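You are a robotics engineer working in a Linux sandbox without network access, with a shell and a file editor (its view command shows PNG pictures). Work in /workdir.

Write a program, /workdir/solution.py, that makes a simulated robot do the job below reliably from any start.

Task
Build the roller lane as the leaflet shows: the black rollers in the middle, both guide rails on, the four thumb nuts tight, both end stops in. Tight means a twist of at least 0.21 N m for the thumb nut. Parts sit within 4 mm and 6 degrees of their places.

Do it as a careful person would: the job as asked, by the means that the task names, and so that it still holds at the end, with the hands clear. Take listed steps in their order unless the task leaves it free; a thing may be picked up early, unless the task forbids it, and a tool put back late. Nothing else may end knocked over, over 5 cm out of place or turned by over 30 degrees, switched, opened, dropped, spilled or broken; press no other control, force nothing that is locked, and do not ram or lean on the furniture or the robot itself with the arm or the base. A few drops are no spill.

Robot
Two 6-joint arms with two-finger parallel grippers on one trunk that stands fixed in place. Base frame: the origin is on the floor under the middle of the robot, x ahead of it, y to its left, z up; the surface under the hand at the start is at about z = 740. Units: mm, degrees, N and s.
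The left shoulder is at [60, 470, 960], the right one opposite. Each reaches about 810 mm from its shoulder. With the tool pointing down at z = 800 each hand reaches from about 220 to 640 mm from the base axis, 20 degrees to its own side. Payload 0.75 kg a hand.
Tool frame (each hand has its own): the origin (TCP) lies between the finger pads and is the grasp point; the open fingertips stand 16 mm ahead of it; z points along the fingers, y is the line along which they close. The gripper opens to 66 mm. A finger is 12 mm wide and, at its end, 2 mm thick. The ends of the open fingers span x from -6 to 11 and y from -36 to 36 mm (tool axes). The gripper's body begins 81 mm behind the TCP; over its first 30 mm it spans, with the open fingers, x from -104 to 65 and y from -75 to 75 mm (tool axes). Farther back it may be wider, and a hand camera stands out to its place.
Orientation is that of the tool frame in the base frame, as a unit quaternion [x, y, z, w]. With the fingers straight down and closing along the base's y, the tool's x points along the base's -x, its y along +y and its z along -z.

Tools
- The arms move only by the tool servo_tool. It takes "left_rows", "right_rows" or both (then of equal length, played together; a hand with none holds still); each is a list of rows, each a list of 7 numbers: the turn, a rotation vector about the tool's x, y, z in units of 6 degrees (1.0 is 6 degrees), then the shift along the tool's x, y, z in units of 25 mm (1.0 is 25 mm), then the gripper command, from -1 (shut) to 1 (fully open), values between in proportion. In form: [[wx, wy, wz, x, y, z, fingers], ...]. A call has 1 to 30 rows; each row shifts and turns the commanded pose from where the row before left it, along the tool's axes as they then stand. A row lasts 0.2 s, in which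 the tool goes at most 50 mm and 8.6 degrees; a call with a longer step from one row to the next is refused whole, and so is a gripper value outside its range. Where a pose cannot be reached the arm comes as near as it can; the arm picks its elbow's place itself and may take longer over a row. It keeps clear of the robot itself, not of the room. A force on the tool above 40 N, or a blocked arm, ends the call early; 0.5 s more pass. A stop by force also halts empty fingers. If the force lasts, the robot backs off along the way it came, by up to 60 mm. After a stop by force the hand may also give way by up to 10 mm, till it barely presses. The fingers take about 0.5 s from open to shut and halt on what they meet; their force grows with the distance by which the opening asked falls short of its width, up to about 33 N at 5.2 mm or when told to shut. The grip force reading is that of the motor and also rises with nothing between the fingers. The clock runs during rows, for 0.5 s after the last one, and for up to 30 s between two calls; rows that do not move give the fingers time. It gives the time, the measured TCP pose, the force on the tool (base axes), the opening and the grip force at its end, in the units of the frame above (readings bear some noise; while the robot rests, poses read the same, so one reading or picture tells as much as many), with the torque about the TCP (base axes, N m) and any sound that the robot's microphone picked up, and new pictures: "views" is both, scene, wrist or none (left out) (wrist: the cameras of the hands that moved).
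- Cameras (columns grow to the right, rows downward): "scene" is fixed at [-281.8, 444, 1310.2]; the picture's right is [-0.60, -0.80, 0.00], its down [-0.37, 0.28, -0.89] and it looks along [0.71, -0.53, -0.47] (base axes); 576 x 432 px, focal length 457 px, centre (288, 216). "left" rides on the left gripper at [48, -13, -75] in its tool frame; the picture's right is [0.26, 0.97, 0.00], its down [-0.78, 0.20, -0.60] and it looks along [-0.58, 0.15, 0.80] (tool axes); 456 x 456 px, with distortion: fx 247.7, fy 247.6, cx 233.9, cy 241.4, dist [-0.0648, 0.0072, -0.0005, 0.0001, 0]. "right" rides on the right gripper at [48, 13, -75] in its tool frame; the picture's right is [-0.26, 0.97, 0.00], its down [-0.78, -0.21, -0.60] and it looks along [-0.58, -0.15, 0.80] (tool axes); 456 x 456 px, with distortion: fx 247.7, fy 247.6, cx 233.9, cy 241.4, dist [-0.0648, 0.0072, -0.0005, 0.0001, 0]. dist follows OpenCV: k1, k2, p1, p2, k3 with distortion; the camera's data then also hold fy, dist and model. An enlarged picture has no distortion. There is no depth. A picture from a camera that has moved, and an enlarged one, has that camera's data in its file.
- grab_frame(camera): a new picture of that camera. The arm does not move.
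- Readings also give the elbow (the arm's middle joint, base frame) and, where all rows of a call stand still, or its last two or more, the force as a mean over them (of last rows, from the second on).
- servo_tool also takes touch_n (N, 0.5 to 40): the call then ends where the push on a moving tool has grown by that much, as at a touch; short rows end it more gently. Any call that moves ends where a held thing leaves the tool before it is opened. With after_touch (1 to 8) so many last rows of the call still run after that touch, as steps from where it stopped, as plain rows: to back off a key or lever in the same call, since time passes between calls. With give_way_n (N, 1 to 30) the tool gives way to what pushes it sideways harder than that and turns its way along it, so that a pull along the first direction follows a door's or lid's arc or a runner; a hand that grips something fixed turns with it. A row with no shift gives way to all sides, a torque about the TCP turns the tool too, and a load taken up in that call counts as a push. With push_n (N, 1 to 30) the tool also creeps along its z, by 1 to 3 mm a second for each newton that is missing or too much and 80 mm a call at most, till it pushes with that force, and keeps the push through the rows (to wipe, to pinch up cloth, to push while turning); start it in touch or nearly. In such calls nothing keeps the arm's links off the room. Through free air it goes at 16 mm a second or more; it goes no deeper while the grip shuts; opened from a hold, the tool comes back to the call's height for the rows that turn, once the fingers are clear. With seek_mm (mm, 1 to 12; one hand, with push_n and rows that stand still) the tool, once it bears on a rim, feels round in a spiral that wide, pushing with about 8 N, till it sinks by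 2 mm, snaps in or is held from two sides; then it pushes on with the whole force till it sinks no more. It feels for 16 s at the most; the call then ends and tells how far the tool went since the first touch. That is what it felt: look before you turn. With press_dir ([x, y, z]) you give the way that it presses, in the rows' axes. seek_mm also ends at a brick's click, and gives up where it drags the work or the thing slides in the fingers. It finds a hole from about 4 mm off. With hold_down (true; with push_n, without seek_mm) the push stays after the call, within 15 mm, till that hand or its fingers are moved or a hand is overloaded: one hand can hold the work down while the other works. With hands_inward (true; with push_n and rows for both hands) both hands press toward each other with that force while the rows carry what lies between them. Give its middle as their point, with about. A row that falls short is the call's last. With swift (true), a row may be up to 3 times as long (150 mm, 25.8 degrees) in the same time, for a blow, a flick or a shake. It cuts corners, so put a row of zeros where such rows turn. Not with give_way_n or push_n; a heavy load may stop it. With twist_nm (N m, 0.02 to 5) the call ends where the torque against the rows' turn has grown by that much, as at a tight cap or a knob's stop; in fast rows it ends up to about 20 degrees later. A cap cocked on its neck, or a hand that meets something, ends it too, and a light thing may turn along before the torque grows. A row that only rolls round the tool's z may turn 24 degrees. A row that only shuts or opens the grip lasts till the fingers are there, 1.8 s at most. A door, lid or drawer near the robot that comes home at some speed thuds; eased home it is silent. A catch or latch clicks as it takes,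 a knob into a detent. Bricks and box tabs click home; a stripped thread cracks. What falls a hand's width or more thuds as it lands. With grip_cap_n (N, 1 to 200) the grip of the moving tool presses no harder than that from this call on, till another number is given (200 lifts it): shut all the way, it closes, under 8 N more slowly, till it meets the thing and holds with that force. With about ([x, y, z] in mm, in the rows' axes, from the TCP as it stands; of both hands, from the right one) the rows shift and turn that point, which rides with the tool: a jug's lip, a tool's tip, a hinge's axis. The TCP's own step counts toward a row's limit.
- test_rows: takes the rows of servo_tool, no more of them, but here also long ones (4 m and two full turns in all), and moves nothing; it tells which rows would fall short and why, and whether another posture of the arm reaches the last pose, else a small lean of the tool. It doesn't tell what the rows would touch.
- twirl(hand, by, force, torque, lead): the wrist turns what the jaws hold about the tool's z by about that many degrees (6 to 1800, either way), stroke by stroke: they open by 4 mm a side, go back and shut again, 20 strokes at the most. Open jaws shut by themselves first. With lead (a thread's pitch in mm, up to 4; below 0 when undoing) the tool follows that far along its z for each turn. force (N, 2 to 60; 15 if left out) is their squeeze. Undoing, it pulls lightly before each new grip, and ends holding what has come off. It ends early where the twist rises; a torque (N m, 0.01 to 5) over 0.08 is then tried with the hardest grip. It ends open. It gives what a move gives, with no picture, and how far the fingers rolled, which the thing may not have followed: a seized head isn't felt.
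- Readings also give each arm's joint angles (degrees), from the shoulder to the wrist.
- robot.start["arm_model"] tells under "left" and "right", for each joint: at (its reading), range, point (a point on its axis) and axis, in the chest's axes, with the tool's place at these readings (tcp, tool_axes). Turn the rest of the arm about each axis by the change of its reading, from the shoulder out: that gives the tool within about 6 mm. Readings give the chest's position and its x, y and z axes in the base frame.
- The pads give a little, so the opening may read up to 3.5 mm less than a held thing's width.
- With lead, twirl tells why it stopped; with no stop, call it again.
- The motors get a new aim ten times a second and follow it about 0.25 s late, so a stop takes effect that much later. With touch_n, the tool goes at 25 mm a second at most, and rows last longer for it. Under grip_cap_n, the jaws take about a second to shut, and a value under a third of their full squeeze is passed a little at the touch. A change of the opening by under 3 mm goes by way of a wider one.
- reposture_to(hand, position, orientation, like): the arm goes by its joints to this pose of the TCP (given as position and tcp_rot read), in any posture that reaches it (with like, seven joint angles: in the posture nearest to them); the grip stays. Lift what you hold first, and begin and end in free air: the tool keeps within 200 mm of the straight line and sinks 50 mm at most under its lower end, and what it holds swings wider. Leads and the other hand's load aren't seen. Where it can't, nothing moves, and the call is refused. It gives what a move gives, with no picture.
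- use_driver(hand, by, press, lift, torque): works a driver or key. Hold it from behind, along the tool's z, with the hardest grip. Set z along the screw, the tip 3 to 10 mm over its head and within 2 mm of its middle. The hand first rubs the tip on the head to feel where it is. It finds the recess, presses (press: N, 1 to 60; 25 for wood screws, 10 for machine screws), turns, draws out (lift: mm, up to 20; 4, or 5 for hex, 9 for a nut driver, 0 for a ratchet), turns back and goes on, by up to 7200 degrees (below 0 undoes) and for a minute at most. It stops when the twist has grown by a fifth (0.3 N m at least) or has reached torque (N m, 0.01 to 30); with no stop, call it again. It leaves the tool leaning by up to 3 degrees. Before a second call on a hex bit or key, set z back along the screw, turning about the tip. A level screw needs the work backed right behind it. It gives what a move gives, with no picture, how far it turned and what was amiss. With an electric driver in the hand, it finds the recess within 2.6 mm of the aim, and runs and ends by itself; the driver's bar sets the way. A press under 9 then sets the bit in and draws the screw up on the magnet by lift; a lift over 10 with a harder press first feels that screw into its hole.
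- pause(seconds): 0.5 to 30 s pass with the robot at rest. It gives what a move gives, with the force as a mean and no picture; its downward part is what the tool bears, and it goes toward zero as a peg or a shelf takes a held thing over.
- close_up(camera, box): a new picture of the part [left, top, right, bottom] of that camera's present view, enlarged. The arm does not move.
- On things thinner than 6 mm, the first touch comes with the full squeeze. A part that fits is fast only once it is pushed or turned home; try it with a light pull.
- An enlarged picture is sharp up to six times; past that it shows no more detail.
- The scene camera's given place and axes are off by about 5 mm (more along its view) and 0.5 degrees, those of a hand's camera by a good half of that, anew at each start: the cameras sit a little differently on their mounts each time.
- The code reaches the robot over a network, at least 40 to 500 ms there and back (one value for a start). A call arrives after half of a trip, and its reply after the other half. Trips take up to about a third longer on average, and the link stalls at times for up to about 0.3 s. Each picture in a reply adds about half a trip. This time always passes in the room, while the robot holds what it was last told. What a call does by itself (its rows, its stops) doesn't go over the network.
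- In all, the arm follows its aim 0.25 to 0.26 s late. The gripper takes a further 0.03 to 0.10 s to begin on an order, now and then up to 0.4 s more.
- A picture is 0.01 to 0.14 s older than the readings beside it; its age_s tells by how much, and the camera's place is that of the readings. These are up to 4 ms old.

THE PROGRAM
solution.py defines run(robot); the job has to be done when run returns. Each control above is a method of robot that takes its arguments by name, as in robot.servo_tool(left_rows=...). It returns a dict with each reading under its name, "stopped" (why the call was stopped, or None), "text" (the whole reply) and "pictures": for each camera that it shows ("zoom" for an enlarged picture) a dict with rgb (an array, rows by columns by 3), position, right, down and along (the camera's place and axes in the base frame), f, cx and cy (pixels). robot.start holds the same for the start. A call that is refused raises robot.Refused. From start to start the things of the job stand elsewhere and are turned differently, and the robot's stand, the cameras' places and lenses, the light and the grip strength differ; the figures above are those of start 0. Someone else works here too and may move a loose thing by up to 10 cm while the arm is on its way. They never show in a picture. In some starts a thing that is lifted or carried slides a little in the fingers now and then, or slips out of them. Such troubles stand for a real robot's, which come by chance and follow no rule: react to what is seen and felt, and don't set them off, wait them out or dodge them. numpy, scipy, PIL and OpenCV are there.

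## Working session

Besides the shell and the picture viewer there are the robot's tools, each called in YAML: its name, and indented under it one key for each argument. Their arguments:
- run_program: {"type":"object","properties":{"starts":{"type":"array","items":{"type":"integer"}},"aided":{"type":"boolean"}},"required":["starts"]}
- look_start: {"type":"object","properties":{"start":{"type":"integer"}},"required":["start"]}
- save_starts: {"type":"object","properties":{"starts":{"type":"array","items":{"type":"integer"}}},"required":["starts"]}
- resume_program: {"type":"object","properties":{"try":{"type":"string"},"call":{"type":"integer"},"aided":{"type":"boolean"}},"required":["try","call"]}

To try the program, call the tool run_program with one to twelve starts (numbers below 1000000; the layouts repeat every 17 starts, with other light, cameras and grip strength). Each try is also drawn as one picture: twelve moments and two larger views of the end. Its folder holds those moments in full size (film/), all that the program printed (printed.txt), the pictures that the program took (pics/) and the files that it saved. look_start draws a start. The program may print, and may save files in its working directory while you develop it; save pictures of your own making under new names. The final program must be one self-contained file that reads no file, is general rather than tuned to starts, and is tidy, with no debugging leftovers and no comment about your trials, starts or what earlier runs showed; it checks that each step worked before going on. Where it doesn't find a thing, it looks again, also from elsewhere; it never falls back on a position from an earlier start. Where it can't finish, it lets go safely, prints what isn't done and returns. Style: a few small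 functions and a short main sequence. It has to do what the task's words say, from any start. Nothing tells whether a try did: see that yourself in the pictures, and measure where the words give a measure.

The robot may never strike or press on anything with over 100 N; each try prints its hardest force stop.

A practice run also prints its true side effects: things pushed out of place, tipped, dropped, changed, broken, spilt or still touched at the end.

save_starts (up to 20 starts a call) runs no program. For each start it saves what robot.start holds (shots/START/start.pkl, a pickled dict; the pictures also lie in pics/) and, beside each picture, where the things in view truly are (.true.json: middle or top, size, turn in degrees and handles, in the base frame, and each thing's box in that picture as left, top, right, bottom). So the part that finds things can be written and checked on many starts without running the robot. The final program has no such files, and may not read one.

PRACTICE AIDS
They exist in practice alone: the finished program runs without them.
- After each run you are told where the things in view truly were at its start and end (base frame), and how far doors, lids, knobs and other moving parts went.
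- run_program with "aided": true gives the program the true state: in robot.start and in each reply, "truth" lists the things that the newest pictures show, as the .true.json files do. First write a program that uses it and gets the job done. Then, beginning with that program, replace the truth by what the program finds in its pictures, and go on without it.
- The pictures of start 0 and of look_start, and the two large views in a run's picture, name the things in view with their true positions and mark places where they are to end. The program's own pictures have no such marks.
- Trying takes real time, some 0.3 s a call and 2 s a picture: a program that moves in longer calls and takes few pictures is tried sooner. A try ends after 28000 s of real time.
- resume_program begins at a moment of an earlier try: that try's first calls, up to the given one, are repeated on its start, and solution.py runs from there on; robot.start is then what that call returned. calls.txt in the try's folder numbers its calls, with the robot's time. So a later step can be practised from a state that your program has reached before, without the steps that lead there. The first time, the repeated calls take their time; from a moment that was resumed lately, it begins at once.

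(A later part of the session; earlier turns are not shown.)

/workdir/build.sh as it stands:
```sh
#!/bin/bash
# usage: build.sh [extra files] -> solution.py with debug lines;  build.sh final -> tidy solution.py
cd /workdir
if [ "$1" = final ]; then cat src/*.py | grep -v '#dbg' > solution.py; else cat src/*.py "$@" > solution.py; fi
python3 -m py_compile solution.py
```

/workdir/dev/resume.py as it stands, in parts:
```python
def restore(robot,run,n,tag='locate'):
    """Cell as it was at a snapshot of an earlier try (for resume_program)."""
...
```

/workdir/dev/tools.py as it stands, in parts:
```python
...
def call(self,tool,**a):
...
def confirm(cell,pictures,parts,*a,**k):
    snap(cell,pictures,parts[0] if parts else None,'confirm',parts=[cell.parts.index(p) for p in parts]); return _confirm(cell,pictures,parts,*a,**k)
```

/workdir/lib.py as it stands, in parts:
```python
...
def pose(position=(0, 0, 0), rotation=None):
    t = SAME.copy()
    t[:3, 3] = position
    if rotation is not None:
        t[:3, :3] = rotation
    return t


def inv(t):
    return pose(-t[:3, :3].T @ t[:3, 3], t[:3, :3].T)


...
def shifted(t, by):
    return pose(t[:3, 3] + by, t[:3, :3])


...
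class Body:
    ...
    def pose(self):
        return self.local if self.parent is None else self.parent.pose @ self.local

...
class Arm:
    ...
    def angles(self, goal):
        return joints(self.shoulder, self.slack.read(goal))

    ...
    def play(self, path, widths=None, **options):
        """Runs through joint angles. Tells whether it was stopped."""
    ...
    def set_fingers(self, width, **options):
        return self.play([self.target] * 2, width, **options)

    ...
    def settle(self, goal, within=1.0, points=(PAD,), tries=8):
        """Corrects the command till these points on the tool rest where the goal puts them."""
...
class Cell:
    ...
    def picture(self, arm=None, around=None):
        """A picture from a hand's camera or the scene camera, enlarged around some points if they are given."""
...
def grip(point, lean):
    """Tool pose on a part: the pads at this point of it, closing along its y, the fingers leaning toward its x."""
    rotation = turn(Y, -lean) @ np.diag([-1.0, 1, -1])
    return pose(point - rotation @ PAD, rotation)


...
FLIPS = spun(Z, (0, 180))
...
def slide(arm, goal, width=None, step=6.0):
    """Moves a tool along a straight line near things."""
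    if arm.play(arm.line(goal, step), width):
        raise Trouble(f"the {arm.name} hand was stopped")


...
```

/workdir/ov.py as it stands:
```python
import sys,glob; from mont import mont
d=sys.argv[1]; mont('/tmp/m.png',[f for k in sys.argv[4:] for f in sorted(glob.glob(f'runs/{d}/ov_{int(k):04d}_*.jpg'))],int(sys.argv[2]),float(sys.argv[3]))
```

```bash
cd /workdir && grep -E "know|candidate nut|denied" runs/025_start102/trace.txt | cut -c1-170 | head -40; ls runs/025_start107 | grep -E "snap_08[01]"; python3 ov.py 025_start107 2 1.6 $(ls runs/025_start107 | grep -E "snap_08[01].*locate" | sed 's/snap_0*//;s/_.*//' | head -1)
```

```text
   candidate nut 0 [ 285.65 -454.27  740.4 ] [1.00 62]
   candidate nut 1 [ 276.1  -459.36  753.14] [0.53 19]
   candidate nut 2 [ 285.52 -454.1   759.99] [1.00 55]
   candidate nut 0 [ 341.8  -308.91  744.85] [0.97 40]
   candidate nut 1 [ 330.06 -315.87  759.09] [0.76 17]
   candidate nut 2 [ 342.09 -306.83  764.57] [1.00 27]
   candidate nut 0 [ 343.69 -357.59  744.82] [1.00 43]
   candidate nut 1 [ 333.84 -363.79  758.22] [0.82 17]
   candidate nut 2 [ 344.34 -356.22  764.13] [1.00 31]
   candidate nut 0 [ 345.92 -243.82  739.45] [0.85 26]
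   candidate nut 1 [ 358.2  -251.28  752.4 ] [0.67 9]
   candidate nut 2 [ 347.09 -240.45  758.3 ] [1.00 13]
   know rail [-147.92   39.99   -0.11] [ -0.26   0.19 -93.09] [err [ 0.17 -0.   -0.11] true [-148.   40.   18.] -93.00 0]
   know nut [-205.32 -408.11    0.44] [-0.18 -0.32  0.09] [err [ 0.62 -0.08  0.84] true [-206. -408.    9.] -155.00 0]
   know nut [-149.32 -262.51    4.72] [-0.23  0.18 -0.13] [err [ 0.71  0.52 -0.88] true [-150. -263.   15.] -93.00 0]
   know nut [-147.26 -311.32    4.72] [   0.01   -0.24 -115.41] [err [ 0.72  0.7  -0.88] true [-148. -312.   15.] -176.00 0]
   know nut [-144.14 -194.42   18.28] [179.67 -10.17  -0.48] [err [ 0.81  3.57 -0.12] true [-145. -198.    9.] 61.00 0]
   know rail [-147.84   39.46    0.31] [  0.32   0.49 -93.09] [err [ 0.19 -0.7   0.31] true [-148.   40.   18.] -93.00 0]
   know nut [-205.59 -408.35    0.04] [-0.09 -0.32  0.13] [err [ 0.36 -0.34  0.44] true [-206. -408.    9.] -155.00 0]
   know nut [-149.4  -263.78    5.12] [-0.15  0.16 -0.07] [err [ 0.62 -0.75 -0.48] true [-150. -263.   15.] -93.00 0]
   know nut [-147.41 -313.18    4.82] [   0.07   -0.12 -115.42] [err [ 0.58 -1.17 -0.78] true [-148. -312.   15.] -176.00 0]
   know nut [-143.39 -198.58   18.44] [179.52 -10.15  -0.23] [err [ 1.58 -0.61  0.04] true [-145. -198.    9.] 61.00 0]
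   know rail [-231.11 -104.13    1.03] [ 0.78  1.24 89.55] [err [ 0.29 -0.04  1.03] true [-231. -104.   18.] -90.00 0]
snap_0810_locate.pkl
```

View /tmp/m.png

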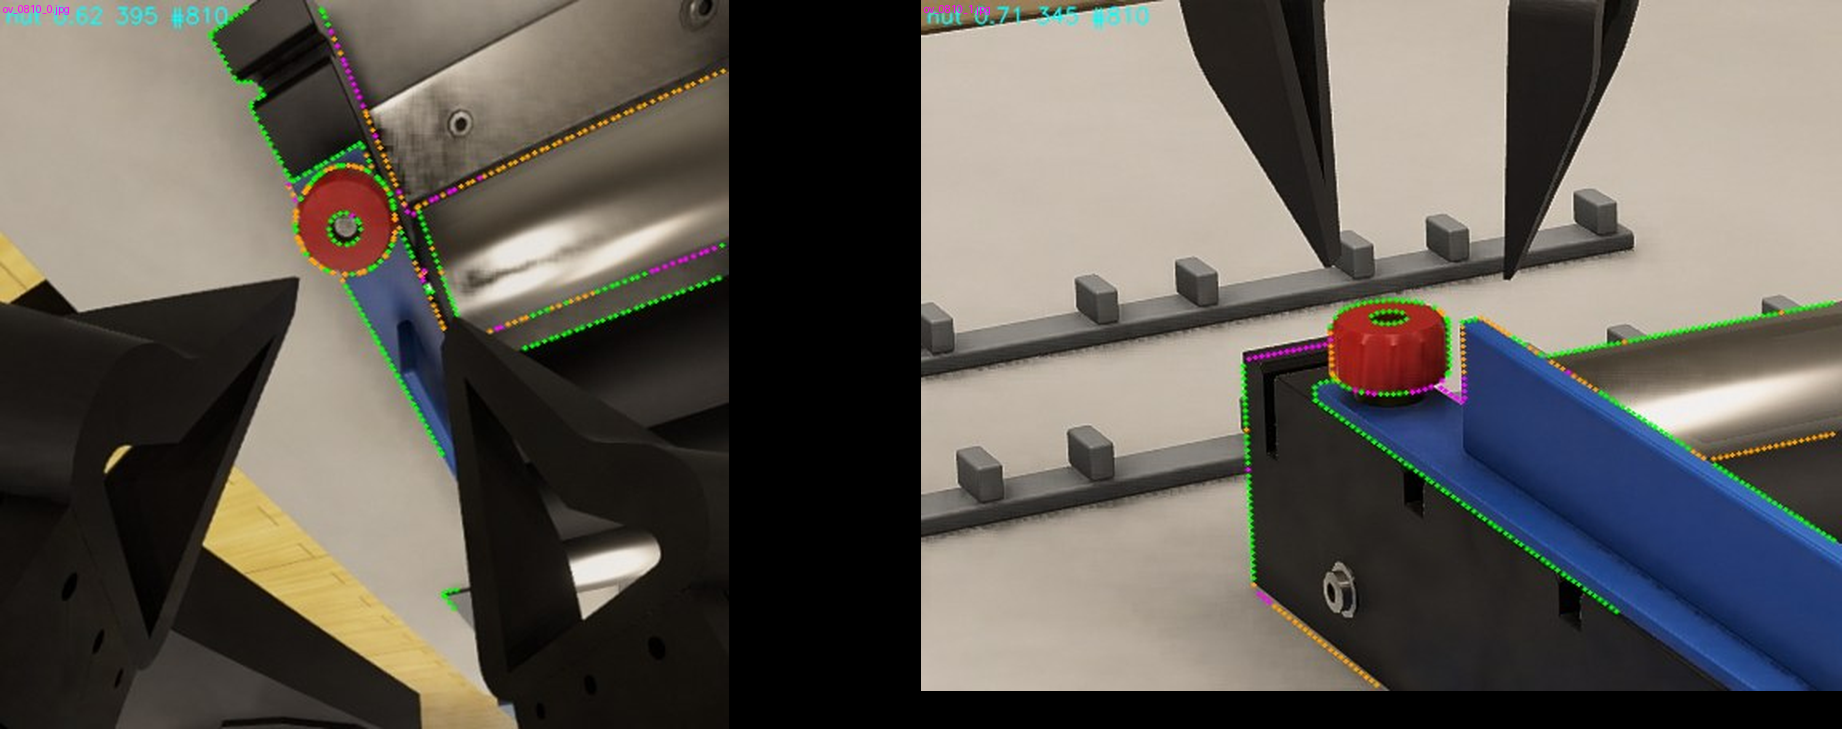

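```bash
cd /workdir && cat > dev/x_droop.py <<'E'

def run(robot):
    cell=restore(robot,'025_start110',393,'confirm'); arm=cell.right
    part=min((p for p in cell.parts if p.kind=='rail'),key=lambda p:np.linalg.norm(p.position-arm.pose[:3,3]))
    def tilt():
        cell.picture(arm); T=[t for t in cell.last['truth'] if 'rail' in t['name']]
        t=min(T,key=lambda t:np.linalg.norm(np.array(t['centre'])-part.position)); return t['centre'][2],t['tilt']
    first=FLIPS[0][1] if (inv(part.pose)@arm.pose)[0,3]<0 else FLIPS[1][1]
    try:
      for x,z,lean in ((-90,26,48),(-90,26,40),(-90,18,40),(-90,18,48),(-99,15,40),(-90,15,30),(-75,26,40),(-75,18,40),(-60,26,40),(-99,15,48)):
        tool=lambda up:shifted(part.pose@first@grip([x,0,z],lean),up*Z)
        slide(arm,tool(34),22); confirm(cell,[cell.picture(arm)],[part]); arm.settle(tool(34),1.5); slide(arm,tool(0)); arm.settle(tool(0))
        arm.set_fingers(0); op,ff=arm.opening,cell.last['right_finger_force']; arm.held=None
        slide(arm,tool(55),step=5); a=tilt(); cell.call('pause',seconds=8); b=tilt()
        for k in range(2): arm.play([arm.angles(tool(h)) for h in (55,80,55,80,55,55)])
        c=tilt()
        print((x,z,lean),'op',op,ff,'lifted',a,'8 s',b,'shaken',c)
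        slide(arm,tool(-2),step=5); arm.set_fingers(22); slide(arm,tool(34))
    except Exception:
        import traceback; print(traceback.format_exc())
E
./build.sh dev/tools.py dev/resume.py dev/x_droop.py
```

```text
(no output)
```

resume_program:
  try: "025_start110"
  call: 393
  aided: true

```text
start 110: the program ran to its end; ended at 924 s after 161 calls; force stops 5, the hardest at 40 N; side effects: none; picture: runs/028_start110/film.png
truly, at the start (base frame, mm): short steel roller middle [378.0, 335.0, 771.0], turned 180.0 degrees; short rubber roller middle [534.0, 335.0, 771.0], turned 180.0 degrees; short rubber roller middle [612.0, 335.0, 771.0], turned 180.0 degrees; short steel roller middle [456.0, 335.0, 771.0], turned 180.0 degrees; guide rail middle [324.0, -85.0, 758.0], turned 95.0 degrees; guide rail middle [387.0, -27.0, 758.0], turned -90.0 degrees; end stop middle [552.0, -340.0, 786.0], turned 0.0 degrees; end stop middle [608.0, -340.0, 786.0], turned 0.0 degrees; thumb nut middle [461.0, -490.0, 749.0], turned 139.0 degrees; thumb nut middle [415.0, -322.0, 755.0], turned 114.0 degrees; thumb nut middle [489.0, -427.0, 749.0], turned 82.0 degrees; thumb nut middle [514.0, -203.0, 749.0], turned 3.0 degrees
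truly, at the end (base frame, mm): short steel roller middle [544.0, 112.0, 794.0], turned -90.0 degrees; short rubber roller middle [546.0, -37.0, 794.0], turned -90.0 degrees; short rubber roller middle [543.0, 37.0, 794.0], turned -90.0 degrees; short steel roller middle [546.0, -112.0, 794.0], turned -90.0 degrees; guide rail middle [315.0, -79.0, 758.0], turned 102.0 degrees; guide rail middle [387.0, -27.0, 758.0], turned -90.0 degrees; end stop middle [552.0, -340.0, 786.0], turned 0.0 degrees; end stop middle [608.0, -340.0, 786.0], turned 0.0 degrees; thumb nut middle [461.0, -490.0, 749.0], turned 139.0 degrees; thumb nut middle [415.0, -322.0, 755.0], turned 114.0 degrees; thumb nut middle [489.0, -427.0, 749.0], turned 82.0 degrees
(-90, 26, 48) op 5.8 21.8 lifted (792.0, 12) 8 s (793.0, 12) shaken (794.0, 13)
(-90, 26, 40) op 5.6 21.8 lifted (791.0, 12) 8 s (793.0, 12) shaken (793.0, 12)
(-90, 18, 40) op 5.6 22.5 lifted (791.0, 12) 8 s (792.0, 12) shaken (793.0, 12)
(-90, 18, 48) op 5.5 21.8 lifted (792.0, 12) 8 s (792.0, 12) shaken (793.0, 12)
(-99, 15, 40) op 5.8 22.4 lifted (791.0, 12) 8 s (791.0, 12) shaken (791.0, 12)
(-90, 15, 30) op 5.4 21.9 lifted (791.0, 12) 8 s (793.0, 12) shaken (793.0, 12)
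(-75, 26, 40) op 5.5 22.0 lifted (808.0, 1) 8 s (812.0, 1) shaken (809.0, 1)
(-75, 18, 40) op 5.8 22.4 lifted (810.0, 1) 8 s (811.0, 1) shaken (810.0, 2)
(-60, 26, 40) op 5.7 22.0 lifted (810.0, 1) 8 s (814.0, 1) shaken (811.0, 1)
(-99, 15, 48) op 5.5 22.1 lifted (790.0, 11) 8 s (790.0, 11) shaken (791.0, 11)
```

```bash
cd /workdir && python3 ov.py 025_start115 3 1.2 $(ls runs/025_start115 | grep -E "snap_00(7|8|9).*confirm" | sed 's/snap_0*//;s/_.*//' | tr '\n' ' '); sed -n '/^MOVE/,$p' runs/025_start115/trace.txt | grep -v "know\|^travel\|   down" | head -30 | cut -c1-150;  sed -n '/^MOVE .* rail/,/^PLACED far guide/p' runs/025_start103/trace.txt | grep "   down" | head -24
```

```text
MOVE left nut [590.75  61.63 739.47] -> table [  0. 205.   0.] cost 3.67 grip -1.96 25.00 tilt 0.00 call 34
sight nut [-0.13 -0.21  0.57  0.3   0.06  0.09] [0.87 102] [err [0.47 0.08 0.44] true [-1. 19.  9.] 63.00 0]
sight nut [-0.22  0.84  0.31  0.45  0.23  0.17] [0.74 105] [err [0.29 0.84 0.75] true [-1. 19.  9.] 63.00 0]
gripped nut [-0.05 -0.55  0.06  0.17 -0.03 -0.14] 27.10
locate nut [ 0.31 -0.32 -0.99 -0.39 -0.47  0.17] [[0.97 75] [1.00 25] [0.96 52]]
in hand [err [-0.16  0.1   0.48] true [  1. 206.  28.] 33.00 0]
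locate nut [ 0.24  1.68  0.06 -0.02 -0.49 -0.03] [[0.71 103] [0.90 70] [0.94 96]]
PLACED table [1.70 -0.94 0.49] [err [-0.31 -0.16  0.46] true [  2. 205.   9.] 33.00 0]
MOVE left steel [424.18 377.34 771.  ] -> hand [-155.98  -42.44  165.  ] cost 3.18 grip -18.86 36.00 tilt 0.00 call 73
sight steel [-0.14 -0.35 -0.91  0.01  0.43 -0.22] [0.73 136] [err [ 0.35 -0.14 -0.91] true [-167.  335.   31.] 180.00 90]
denied rail [459.4   95.   739.68] 0.38 26
sight steel [ 0.17  0.15  0.52 -0.04 -0.23  0.  ] [0.68 248] [err [ 0.2   0.04 -0.4 ] true [-167.  335.   31.] 180.00 90]
TROUBLE things are not where they were call 80
   candidate rail 0 [459.79  95.71 739.68] [1.00 155]
   candidate rail 1 [445.7   88.43 753.66] [0.17 145]
MOVE left steel [424.38 377.37 770.6 ] -> hand [-155.98  -42.44  165.  ] cost 3.17 grip -18.86 36.00 tilt 0.00 call 86
sight steel [-0.51 -0.42 -1.07  0.    0.8  -0.17] [0.77 133] [err [ 0.61 -0.48 -1.46] true [-167.  335.   31.] 180.00 90]
denied rail [459.38  95.29 739.67] 0.38 26
sight steel [ 0.27  0.32  1.08  0.06 -0.72  0.18] [0.71 254] [err [ 0.29 -0.19 -0.38] true [-167.  335.   31.] 180.00 90]
TROUBLE things are not where they were call 93
   candidate rail 0 [459.81  95.81 739.99] [0.98 124]
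   candidate rail 1 [451.8  121.74 752.55] [0.54 87]
MOVE left steel [424.48 377.15 770.62] -> hand [-210.98  -42.44  165.  ] cost 3.62 grip -18.86 36.00 tilt 0.00 call 101
sight steel [-0.03 -0.41 -1.16 -0.02  0.82 -0.26] [0.77 133] [err [ 0.7  -0.23 -1.55] true [-167.  335.   31.] 180.00 90]
denied rail [459.39  95.54 740.03] 0.21 19
sight steel [ 0.05  0.29  1.16  0.07 -0.81  0.25] [0.71 251] [err [ 0.41 -0.15 -0.38] true [-167.  335.   31.] 180.00 90]
TROUBLE things are not where they were call 109
   candidate rail 0 [459.73  96.15 740.26] [0.98 88]
   candidate rail 1 [469.03  95.85 752.29] [0.60 86]
MOVE left steel [424.6  377.18 770.62] -> hand [-155.98  -42.44  165.  ] cost 3.56 grip -33.86 36.00 tilt 0.00 call 117
   down 34.0 h 33.6 lag -0.9 stalls 0 [0.41 0.5  1.21 0.51]
   down 29.7 h 24.8 lag -0.4 stalls 0 [1.18 0.59 1.77 0.6 ]
   down 29.7 h 23.9 lag -4.9 stalls 0 [-0.04  0.45 -0.54  0.45]
   down 27.2 h 24.3 lag -5.8 stalls 0 [-0.8   0.34 -1.3   0.34]
   down 27.2 h 23.1 lag -3.0 stalls 0 [ 1.13 -1.04  1.97 -1.04]
   down 27.2 h 20.7 lag -4.1 stalls 0 [-0.77  2.87 -1.5   2.87]
   down 24.7 h 19.1 lag -4.1 stalls 0 [-1.02  1.58 -1.73  1.58]
   down 22.2 h 19.1 lag -4.1 stalls 0 [-0.59 -0.92 -0.68 -0.92]
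   down 19.7 h 12.7 lag -4.1 stalls 0 [ 0.6  -0.3  -0.15 -0.29]
   down 17.2 h 13.2 lag -4.1 stalls 0 [ 0.07  0.38 -0.38  0.38]
   down 14.7 h 11.0 lag -4.1 stalls 0 [ 0.33  0.33 -0.94  0.33]
   down 12.2 h 9.5 lag -4.1 stalls 0 [-0.07  0.59 -1.57  0.6 ]
   down 9.7 h 6.9 lag -4.1 stalls 0 [-0.43  0.33 -0.94  0.33]
   down 7.2 h 4.9 lag -4.1 stalls 0 [-0.66 -0.66 -0.04 -0.66]
   down 4.7 h 2.9 lag -4.1 stalls 0 [-0.66 -0.45  0.31 -0.45]
   down 2.2 h 1.7 lag -4.1 stalls 0 [-0.8  -0.55  0.05 -0.55]
   down -0.3 h 1.3 lag -4.1 stalls 0 [-0.84 -0.86 -0.09 -0.86]
   down -2.5 h 0.2 lag -4.1 stalls 0 [-0.86 -1.11 -0.27 -1.1 ]
   down 34.0 h 34.5 lag -2.0 stalls 0 [-1.74  0.19 -0.92  0.19]
   down 29.2 h 27.1 lag 0.6 stalls 0 [1.57 0.55 1.69 0.55]
   down 26.7 h 26.0 lag -2.1 stalls 0 [1.92 0.64 2.13 0.64]
   down 26.7 h 24.6 lag -0.7 stalls 0 [0.3  0.46 0.17 0.46]
   down 24.2 h 24.1 lag -2.2 stalls 0 [-0.57  0.03 -0.87  0.03]
   down 24.2 h 23.8 lag -0.1 stalls 0 [-0.67 -0.07 -0.97 -0.07]
```

View /tmp/m.png

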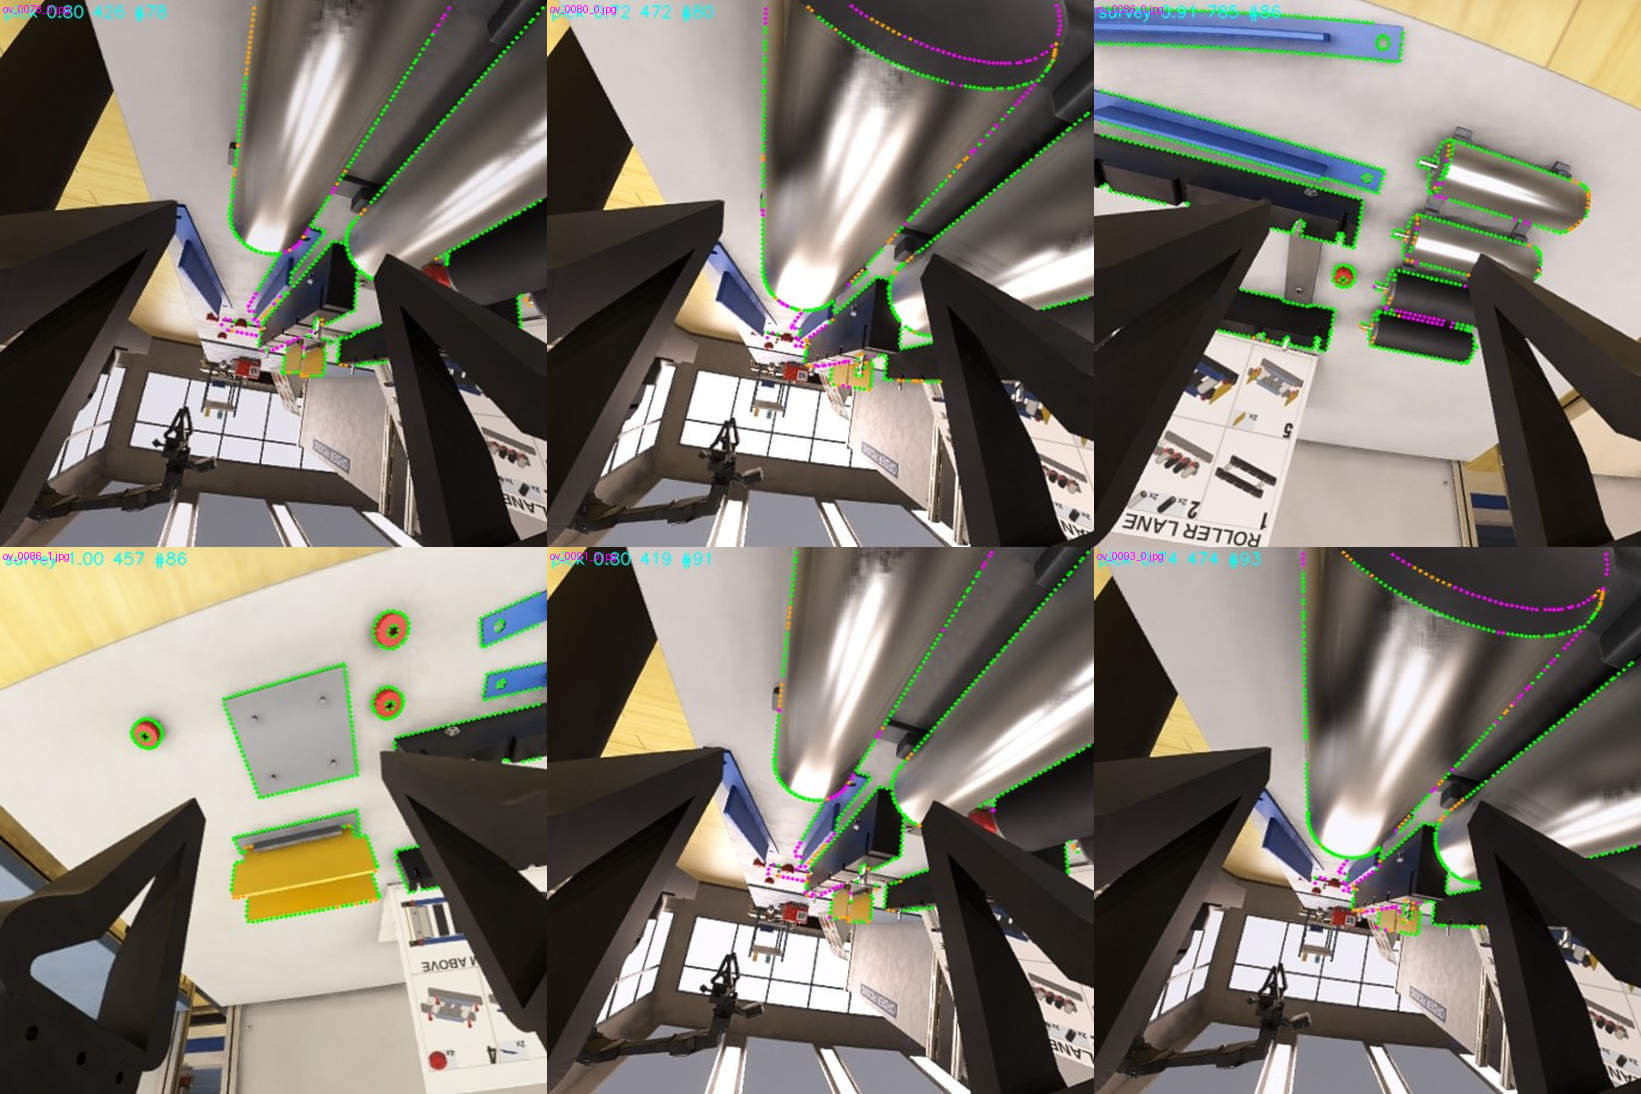

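```bash
cd /workdir && cat build.sh && wc -l src/*.py && cat src/a_geom.py src/b_kin.py src/b_model.py
```

```text
#!/bin/bash
# usage: build.sh [extra files] -> solution.py with debug lines;  build.sh final -> tidy solution.py
cd /workdir
if [ "$1" = final ]; then cat src/*.py | grep -v '#dbg' > solution.py; else cat src/*.py "$@" > solution.py; fi
python3 -m py_compile solution.py
  205 src/a_geom.py
   63 src/b_kin.py
  124 src/b_model.py
  333 src/c_vision.py
  220 src/d_arm.py
   90 src/e_cell.py
   96 src/f_move.py
  202 src/g_find.py
  167 src/h_hand.py
  178 src/i_carry.py
  101 src/j_nut.py
  112 src/k_main.py
 1891 total
from contextlib import suppress
from math import acos, atan2, cos, hypot, sin

import cv2
import numpy as np
from scipy.spatial.transform import Rotation

(X, Y, Z), SAME = np.eye(3), np.eye(4)


class Trouble(Exception):
    """A step did not work."""


# ---------------------------------------------------------------- poses

def unit(v):
    v = np.asarray(v, float)
    return v / np.maximum(np.linalg.norm(v, axis=-1, keepdims=True), 1e-12)


def turn(axis, degrees):
    return cv2.Rodrigues(axis * (degrees * np.pi / 180))[0]


def cross(a, b):
    return a[..., [1, 2, 0]] * b[..., [2, 0, 1]] - a[..., [2, 0, 1]] * b[..., [1, 2, 0]]


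def pose(position=(0, 0, 0), rotation=None):
    t = SAME.copy()
    t[:3, 3] = position
    if rotation is not None:
        t[:3, :3] = rotation
    return t


def inv(t):
    return pose(-t[:3, :3].T @ t[:3, 3], t[:3, :3].T)


def apply(t, points):
    return np.asarray(points, float) @ t[:3, :3].T + t[:3, 3]


def from_twist(v):
    """Pose from three shifts (mm) and a rotation vector (degrees)."""
    return pose(v[:3], cv2.Rodrigues(np.radians(np.asarray(v[3:], float)))[0])


def to_twist(t):
    return np.concatenate([t[:3, 3], np.degrees(cv2.Rodrigues(t[:3, :3].copy())[0][:, 0])])


def shifted(t, by):
    return pose(t[:3, 3] + by, t[:3, :3])


def gap(a, b):
    """Distance (mm) and angle (degrees) between two poses."""
    v = to_twist(inv(a) @ b)
    return np.linalg.norm(v[:3]), np.linalg.norm(v[3:])


def blend(a, b, share):
    return a @ from_twist(to_twist(inv(a) @ b) * share)


def spread(*sigmas):
    """Covariance from two (mm, degrees) or six standard deviations."""
    return np.diag(np.repeat(np.array(sigmas, float), 6 // len(sigmas)) ** 2)


# ---------------------------------------------------------------- shapes

class Solid:
    """A convex solid between two polygons, with optional holes through it."""

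    def __init__(self, lower, upper, paint, holes=(), sharp=True):
        n = len(lower)
        self.corners = v = np.vstack([lower, upper]).astype(float)
        self.paint, self.holes, self.sharp = paint, holes, sharp
        i = np.arange(n)
        j = (i + 1) % n
        caps = [cross(v[k + i], v[k + j]).sum(0) for k in (0, n)]
        normals = unit(np.vstack([caps, cross(v[n + j] - v[i], v[n + i] - v[j])]))
        on_face = v[np.r_[0, n, i]]
        self.normals = normals * np.sign(((on_face - v.mean(0)) * normals).sum(1))[:, None]
        self.offsets = (self.normals * on_face).sum(1)
        self.edges = np.c_[np.r_[i, n + i, j], np.r_[j, n + j, n + j]]
        self.faces = np.c_[np.r_[0 * i, 0 * i + 1, 2 + i], np.r_[2 + i, 2 + i, 2 + j]]
        self.middle = v.mean(0)
        self.radius = np.linalg.norm(v - self.middle, axis=1).max()

    def span(self, eye, rays):
        """Where each ray enters and leaves the solid."""
        room = self.offsets - self.normals @ eye + 1e-9
        rates = self.normals / room[:, None]
        enter = (rates[room < 0] @ rays.T).min(0, initial=np.inf)
        leave = (rates[room > 0] @ rays.T).max(0, initial=1e-12)
        return 1 / enter.clip(1e-12), 1 / leave

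    def hit(self, eye, rays):
        """Distance along each ray to the solid, infinite for a miss."""
        enter, leave = self.span(eye, rays)
        for hole in self.holes:
            start, end = hole.span(eye, rays)
            enter = np.where((start <= enter + 1e-6) & (enter <= end), end + 1e-6, enter)
        return np.where((enter < leave) & (enter > 0), enter, np.inf)

    def outline(self, eye):
        """End points of the edges that can bound the solid as seen from the eye."""
        front = self.normals @ eye > self.offsets
        edges = [self.corners[self.edges[front[self.faces[:, 0]] != front[self.faces[:, 1]]]]]
        edges += [h.corners[h.edges[h.faces[:, 0] < 2]] for h in self.holes]
        return np.concatenate(edges)


def prism(profile, axis, low, high, paint, **more):
    ends = [np.insert(np.array(profile, float), axis, at, axis=1) for at in (low, high)]
    return Solid(*ends, paint, **more)


def rectangle(a, b):
    return [(a[0], b[0]), (a[1], b[0]), (a[1], b[1]), (a[0], b[1])]


def box(x, y, z, paint, **more):
    return prism(rectangle(x, y), 2, *z, paint, **more)


def circle(middle, radius, n):
    a = np.arange(n) * 2 * np.pi / n
    return np.add(middle, radius * (1 + (np.pi / n) ** 2 / 3) * np.c_[np.cos(a), np.sin(a)])


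def cylinder(middle, radius, axis, low, high, paint, n=24, **more):
    return prism(circle(middle, radius, n), axis, low, high, paint, **more)


def taper(a, b, axis, paint, **more):
    """A solid between two cross sections, each given as (profile, place on the axis)."""
    return Solid(*[np.insert(np.array(p, float), axis, at, axis=1) for p, at in (a, b)], paint, **more)


class Body:
    """Something rigid: its solids, its pose on its parent and how well that is known."""

    def __init__(self, solids=(), local=None, parent=None, cov=None, kind=None):
        self.solids, self.parent, self.kind = list(solids), parent, kind
        self.local = np.eye(4) if local is None else local
        self.cov = cov

    @property
    def pose(self):
        return self.local if self.parent is None else self.parent.pose @ self.local

    @property
    def position(self):
        return self.pose[:3, 3]

    def rides_on(self, other):
        return self is other or (self.parent is not None and self.parent.rides_on(other))

    def put(self, where, parent, cov):
        self.local = where if parent is None else inv(parent.pose) @ where
        self.parent, self.cov = parent, cov


def lattice(most):
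    v = np.mgrid[-most:most + 1, -most:most + 1, -most:most + 1].reshape(3, -1).T
    return unit(v[(np.gcd.reduce(v, axis=1) == 1) & (v @ [100, 10, 1] > 0)])


class Hull:
    """Many convex solids, each given by its corners, to tell how far they are from others at the least."""

    FINE, COARSE = lattice(2), lattice(1)

    def __init__(self, corners):
        self.corners = corners
        self.low, self.high = self.extent(self.FINE, range(len(corners)))

    def extent(self, directions, chosen):
        corners = [self.corners[k] for k in chosen]
        along, starts = directions @ np.vstack(corners).T, np.cumsum([0] + [len(c) for c in corners[:-1]])
        return np.minimum.reduceat(along, starts, 1), np.maximum.reduceat(along, starts, 1)

    def distances(self, other, rotation, enough=40.0):
        """For each of its solids, which are turned by about this rotation, the distance to the other hull."""
        apart = lambda low, high, their_low, their_high: np.maximum(
            low[..., None] - their_high[:, None], their_low[:, None] - high[..., None]).max(0)
        distances = apart(self.low, self.high, other.low, other.high)
        mine, theirs = (np.flatnonzero(distances.min(k) < enough) for k in (1, 0))
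        if len(mine):
            across = cross((self.COARSE @ rotation.T)[:, None], np.eye(3)).reshape(-1, 3)
            directions = np.vstack([self.FINE @ rotation.T, unit(across[np.abs(across).max(1) > .1])])
            near = np.ix_(mine, theirs)
            distances[near] = np.maximum(distances[near], apart(*self.extent(directions, mine), *other.extent(directions, theirs)))
        return distances.min(1)


def corners_of(*placed):
    """The corners of solids that are given as (solids, pose)."""
    return [apply(t, s.corners) for solids, t in placed for s in solids]


# ---------------------------------------------------------------- arm geometry

UPPER_ARM, FOREARM, HAND = np.array([60.0, 0, 300.0]), 300.0, 199.8
# Masses (kg) at the elbow, the wrist and the fingers, and the torques (N m) that the shoulder can lift and hold.
LIMB_MASSES, LIFTS, HOLDS = (1.55, 1.85, .4), 18.7, 20.8
JOINT_LOW = np.array([-175.0, -104, 2, -175, -105, -175])
JOINT_HIGH = np.array([175.0, 70, 178, 175, 126, 175])


def links(shoulder, q):
    """Tool pose, joint axes and points on them, for six joint angles."""
    base = turn(Z, q[0])
    elbow = shoulder + base @ turn(Y, q[1]) @ UPPER_ARM
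    fore = base @ turn(Y, q[1] + q[2])
    wrist = elbow + FOREARM * fore[:, 2]
    rolled = fore @ turn(Z, q[3])
    tool = rolled @ turn(Y, q[4]) @ turn(Z, q[5])
    axes = np.array([Z, base[:, 1], base[:, 1], fore[:, 2], rolled[:, 1], tool[:, 2]])
    return pose(wrist + HAND * tool[:, 2], tool), axes, np.array([shoulder, shoulder, elbow, wrist, wrist, wrist])


def joints(shoulder, tool):
    """Joint angles for a tool pose; the arm is stretched toward a pose that is out of reach."""
    x, y, z = tool[:3, 3] - HAND * tool[:3, 2] - shoulder
    upper, bent, far = hypot(*UPPER_ARM), atan2(UPPER_ARM[0], UPPER_ARM[2]), hypot(x, y, z)
    elbow = acos(max(-1, min((far ** 2 - upper ** 2 - FOREARM ** 2) / (2 * upper * FOREARM), 1)))
    lift = atan2(hypot(x, y), z) - atan2(FOREARM * sin(elbow), upper + FOREARM * cos(elbow))
    q = np.degrees([atan2(y, x), lift - bent, elbow + bent])
    r = (turn(Z, q[0]) @ turn(Y, q[1] + q[2])).T @ tool[:3, :3]
    wrist = np.degrees([atan2(r[1, 2], r[0, 2]), atan2(hypot(r[0, 2], r[1, 2]), r[2, 2]), atan2(r[2, 1], -r[2, 0])])
    return np.concatenate([q, wrist])


def jacobian(shoulder, q):
    """Twist of the tool, in its own axes, for one degree of each joint."""
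    tool, axes, points = links(shoulder, q)
    back = tool[:3, :3].T
    return np.vstack([back @ np.radians(cross(axes, tool[:3, 3] - points)).T, back @ axes.T])


def burden(shoulder, q, mass):
    """The torques (N m) that the arm's own weight and a load (kg) in the fingers put on the shoulder."""
    tool, axes, points = links(shoulder, q)
    levers = (np.array([points[2], points[3], tool[:3, 3]]) - shoulder) @ [axes[1, 1], -axes[1, 0], 0]
    return 9.81e-3 * levers @ LIMB_MASSES, 9.81e-3 * levers[2] * mass


def lead(shoulder, q, way, mass):
    """Degrees by which the command of each joint must lead it, against its sag and its friction on the way it turns."""
    own, load = burden(shoulder, q, mass)
    sag = [0, -.3 - .085 * own - .28 * load, -.3 - .15 * load, 0, -.05, 0]
    return sag + way * np.array([.15, .45 + .045 * own + .07 * load, .33, .14, .22, .14])


def sweep(shoulder, a, b):
    """Joint angles along a straight line in the joints, with a soft start and end."""
    probe = [links(shoulder, a + (b - a) * s)[0] for s in np.linspace(0, 1, 9)]
    far, turned = np.max([gap(p, q) for p, q in zip(probe, probe[1:])], axis=0) * 8
    n = int(max(far / 28, turned / 6)) + 3
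    shares = np.cumsum(np.minimum(np.minimum(np.arange(n) + 1, n - np.arange(n)), 3))
    return [a + (b - a) * s for s in shares / shares[-1]]


# ---------------------------------------------------------------- the parts (mm)
# Lane axes: origin on the table under the middle of the frame, x across the lane, y along it.

TABLE_Z, TABLE_EDGE = 740.0, -255.0
BAR_X, BAR_TOP, STUD_Y, STUD_TOP = 90.0, 60.0, 150.0, 80.0
NOTCHES, AXLE_Z = (-112.5, -37.5, 37.5, 112.5), 54.5
SLOT_Y, STOP_Z = 190.0, 12.5
RACK_X, RACK_Y, RACK_Z = (-167.0, -89.0, -11.0, 67.0), 335.0, 31.0
HOLDER_X, HOLDER_Y, HOLDER_Z = (7.0, 63.0), -340.0, 5.0
TRAY, TRAY_HALF, TRAY_Z = (-130.0, -310.0), 60.0, 5.0
ROLLER_RADIUS, RAIL_FOOT, FIN_TOP, FIN_END, STOP_TOP = 24.9, 4.0, 35.6, 107.2, 82.5
NUT_RADIUS, NUT_TOP, PITCH = 13.5, 18.8, 1.25
FINGERTIP = 16.5


def frame_solids():
    cuts = [(-SLOT_Y, 2.9)] + [(y, 4.8) for y in NOTCHES] + [(SLOT_Y, 2.9)]
    teeth = np.reshape([-204.8] + [y + s * half for y, half in cuts for s in (-1, 1)] + [204.8], (-1, 2))
    solids = []
    for side in (-1, 1):
        x, top = (side * BAR_X - 12.85, side * BAR_X + 12.85), BAR_TOP - .1
        solids += [box(x, (-204.8, 204.8), (.4, 38), "black"), box(x, (-187.1, 187.1), (38, 50.5), "black"),
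                   box((-77, 77), (side * 149.5 - 19.5, side * 149.5 + 19.5), (0, 6), "steel")]
        for k, (a, b) in enumerate(teeth):
            foot, ca, cb = 38 if k in (0, 6) else 50.5, .3 if k == 0 else 2, .3 if k == 6 else 2
            profile = [(a, foot), (b, foot), (b, top - cb), (b - cb, top), (a + ca, top), (a, top - ca)]
            solids.append(prism(profile, 0, *x, "black"))
        solids += [cylinder((side * BAR_X, y), 3.7, 2, top, STUD_TOP, "steel", 12) for y in (-STUD_Y, STUD_Y)]
    return solids


def stand_solids():
    """The nut tray, the holder of the end stops and the roller rack."""
    both = np.array([-1, 1])
    solids = [box(TRAY[0] + TRAY_HALF * both, TRAY[1] + TRAY_HALF * both, (.3, TRAY_Z), "grey"),
              box(np.mean(HOLDER_X) + 49.5 * both, HOLDER_Y + 84.8 * both, (.3, 4.4), "grey")]
    solids += [box(x + s * 5.5 + 2.5 * both, HOLDER_Y + 60 * both, (4, 20), "cap", sharp=False)
               for x in HOLDER_X for s in both]
    solids += [cylinder(np.add(TRAY, (x, y)), 2.5, 2, TRAY_Z, 15, "grey", 6, sharp=False) for x in 36 * both for y in 36 * both]
    return solids + [box((RACK_X[0] - 32, RACK_X[-1] + 32), RACK_Y + s * 50 + 8 * both, (0, 10), "cap", sharp=False)
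                     for s in both]


def bound_solids():
    """The table, and the room behind the frame where the leaflet stands."""
    return [box((-600, 600), (-900, 900), (-50, 0), "table"),
            prism([(125, 0), (500, 0), (500, 270), (255, 270)], 1, -330, 330, "table")]


def beyond_solids():
    """What is seen past the near edge of the table, where no colour can be told beforehand."""
    return [box((-3000, TABLE_EDGE), (-3000, 3000), (-2, -1), "hand", sharp=False)]


def trunk_solids():
    """The beam of the robot's stand, from the middle of its chest."""
    return [box((-200, 183), (-700, 700), (-400, -102), "hand")]


def roller_solids(paint):
    solids = [cylinder((0, 0), ROLLER_RADIUS, 0, -70.3, 70.3, paint, 32), cylinder((0, 0), 4, 0, -91, 91, "mirror", 12)]
    for s in (-1, 1):
        solids += [taper((circle((0, 0), ROLLER_RADIUS, 32), s * 70.3), (circle((0, 0), 23, 32), s * 72.6), 0, paint),
                   cylinder((0, 0), 23, 0, s * 72.6, s * 73, "cap", 32),
                   cylinder((0, 0), 9, 0, s * 73, s * 74, "steel", 12, sharp=False)]
    return solids


def rail_solids():
    holes = [cylinder((y, 0), 4.7, 2, 0, RAIL_FOOT, "blue", 16) for y in (-STUD_Y, STUD_Y)]
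    return [box((-165, 165), (-12, 12), (0, RAIL_FOOT), "blue", holes=holes),
            box((-FIN_END, FIN_END), (-2.5, 2.5), (RAIL_FOOT, FIN_TOP), "blue")]


def stop_solids():
    plate = [(-88.5, 25.5), (88.5, 25.5), (88.5, STOP_TOP - 4), (84.5, STOP_TOP), (-84.5, STOP_TOP), (-88.5, STOP_TOP - 4)]
    return [prism(plate, 1, -2, 2, "yellow"), box((-75, 75), (-2, 2), (0, 25.5), "yellow")]


def nut_solids():
    sizes = (12.5, 4.7), (NUT_RADIUS, 6), (NUT_RADIUS, NUT_TOP - 1.8), (12.3, NUT_TOP)
    rings = [(circle((0, 0), radius, 24), z) for radius, z in sizes]
    return [taper(a, b, 2, "red") for a, b in zip(rings, rings[1:])] + [
        cylinder((0, 0), 8.2, 2, 0, 4.7, "brass", 16), cylinder((0, 0), 4.2, 2, NUT_TOP, NUT_TOP + .05, "bore", 16)]


def finger_solids(side):
    section = lambda x, y, z: (rectangle(x, side * np.array(y)), z)
    tip, middle = section((-1.95, 8.15), (0, 1.6), FINGERTIP), section((-16.15, 16.85), (3.8, 19.4), -25.6)
    return [taper(tip, middle, 2, "hand"), taper(middle, section((-30, 23), (4.5, 26), -46), 2, "hand", sharp=False),
            box((-35, 29), (side * 4, side * 27), (-62, -44), "hand", sharp=False),
            box((-28, 21), (side * 4, side * 27), (-81, -62), "hand", sharp=False)]


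def palm_solids():
    """The slide, the motor and the two camera mounts of a gripper."""
    return [box((-37, 26), (-75, 75), (-104, -81), "hand", sharp=False),
            box((-45, 26), (-30, 30), (-215, -104), "hand", sharp=False),
            prism([(-45, -135), (-82, -140), (-118, -120), (-110, -95), (-45, -115)], 1, -28, 28, "hand", sharp=False),
            box((26, 66), (-24, 24), (-100, -77), "hand", sharp=False)]


def limb_ends(shoulder, q):
    """The cross sections at both ends of the upper arm and of the forearm."""
    _, axes, points = links(shoulder, q)
    ends = np.array([points[1:3], points[2:4]])
    across = unit(cross(ends[:, 1] - ends[:, 0], axes[1]))
    return [e[:, None] + np.array(rectangle((-28, 28), (-33, 33))) @ [a, axes[1]] for e, a in zip(ends, across)]


FINGERS, PALM = [finger_solids(s) for s in (-1, 1)], palm_solids()
SHAPES = {"steel": roller_solids("mirror"), "black": roller_solids("black"), "rail": rail_solids(),
          "stop": stop_solids(), "nut": nut_solids()}
COUNTS = {"rail": 2, "nut": 4, "stop": 2, "black": 2, "steel": 2}
MASSES = {"rail": .15, "nut": .02, "stop": .08, "black": .38, "steel": .38}
ALONG = turn(Z, 90)
RACK = [pose([x, RACK_Y, RACK_Z], ALONG) for x in RACK_X]
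HOLDER = [pose([x, HOLDER_Y, HOLDER_Z], ALONG) for x in HOLDER_X]
# The ways in which each part can lie on a flat surface, the usual one first.
RESTS = {"rail": [pose(), pose(12.6 * Z, turn(X, 106.7))], "stop": [pose(2 * Z, turn(X, 90))],
         "nut": [pose(), pose(NUT_RADIUS * Z, turn(X, 90)), pose(NUT_TOP * Z, turn(X, 180))],
         "black": [pose(ROLLER_RADIUS * Z)], "steel": [pose(ROLLER_RADIUS * Z)]}
```

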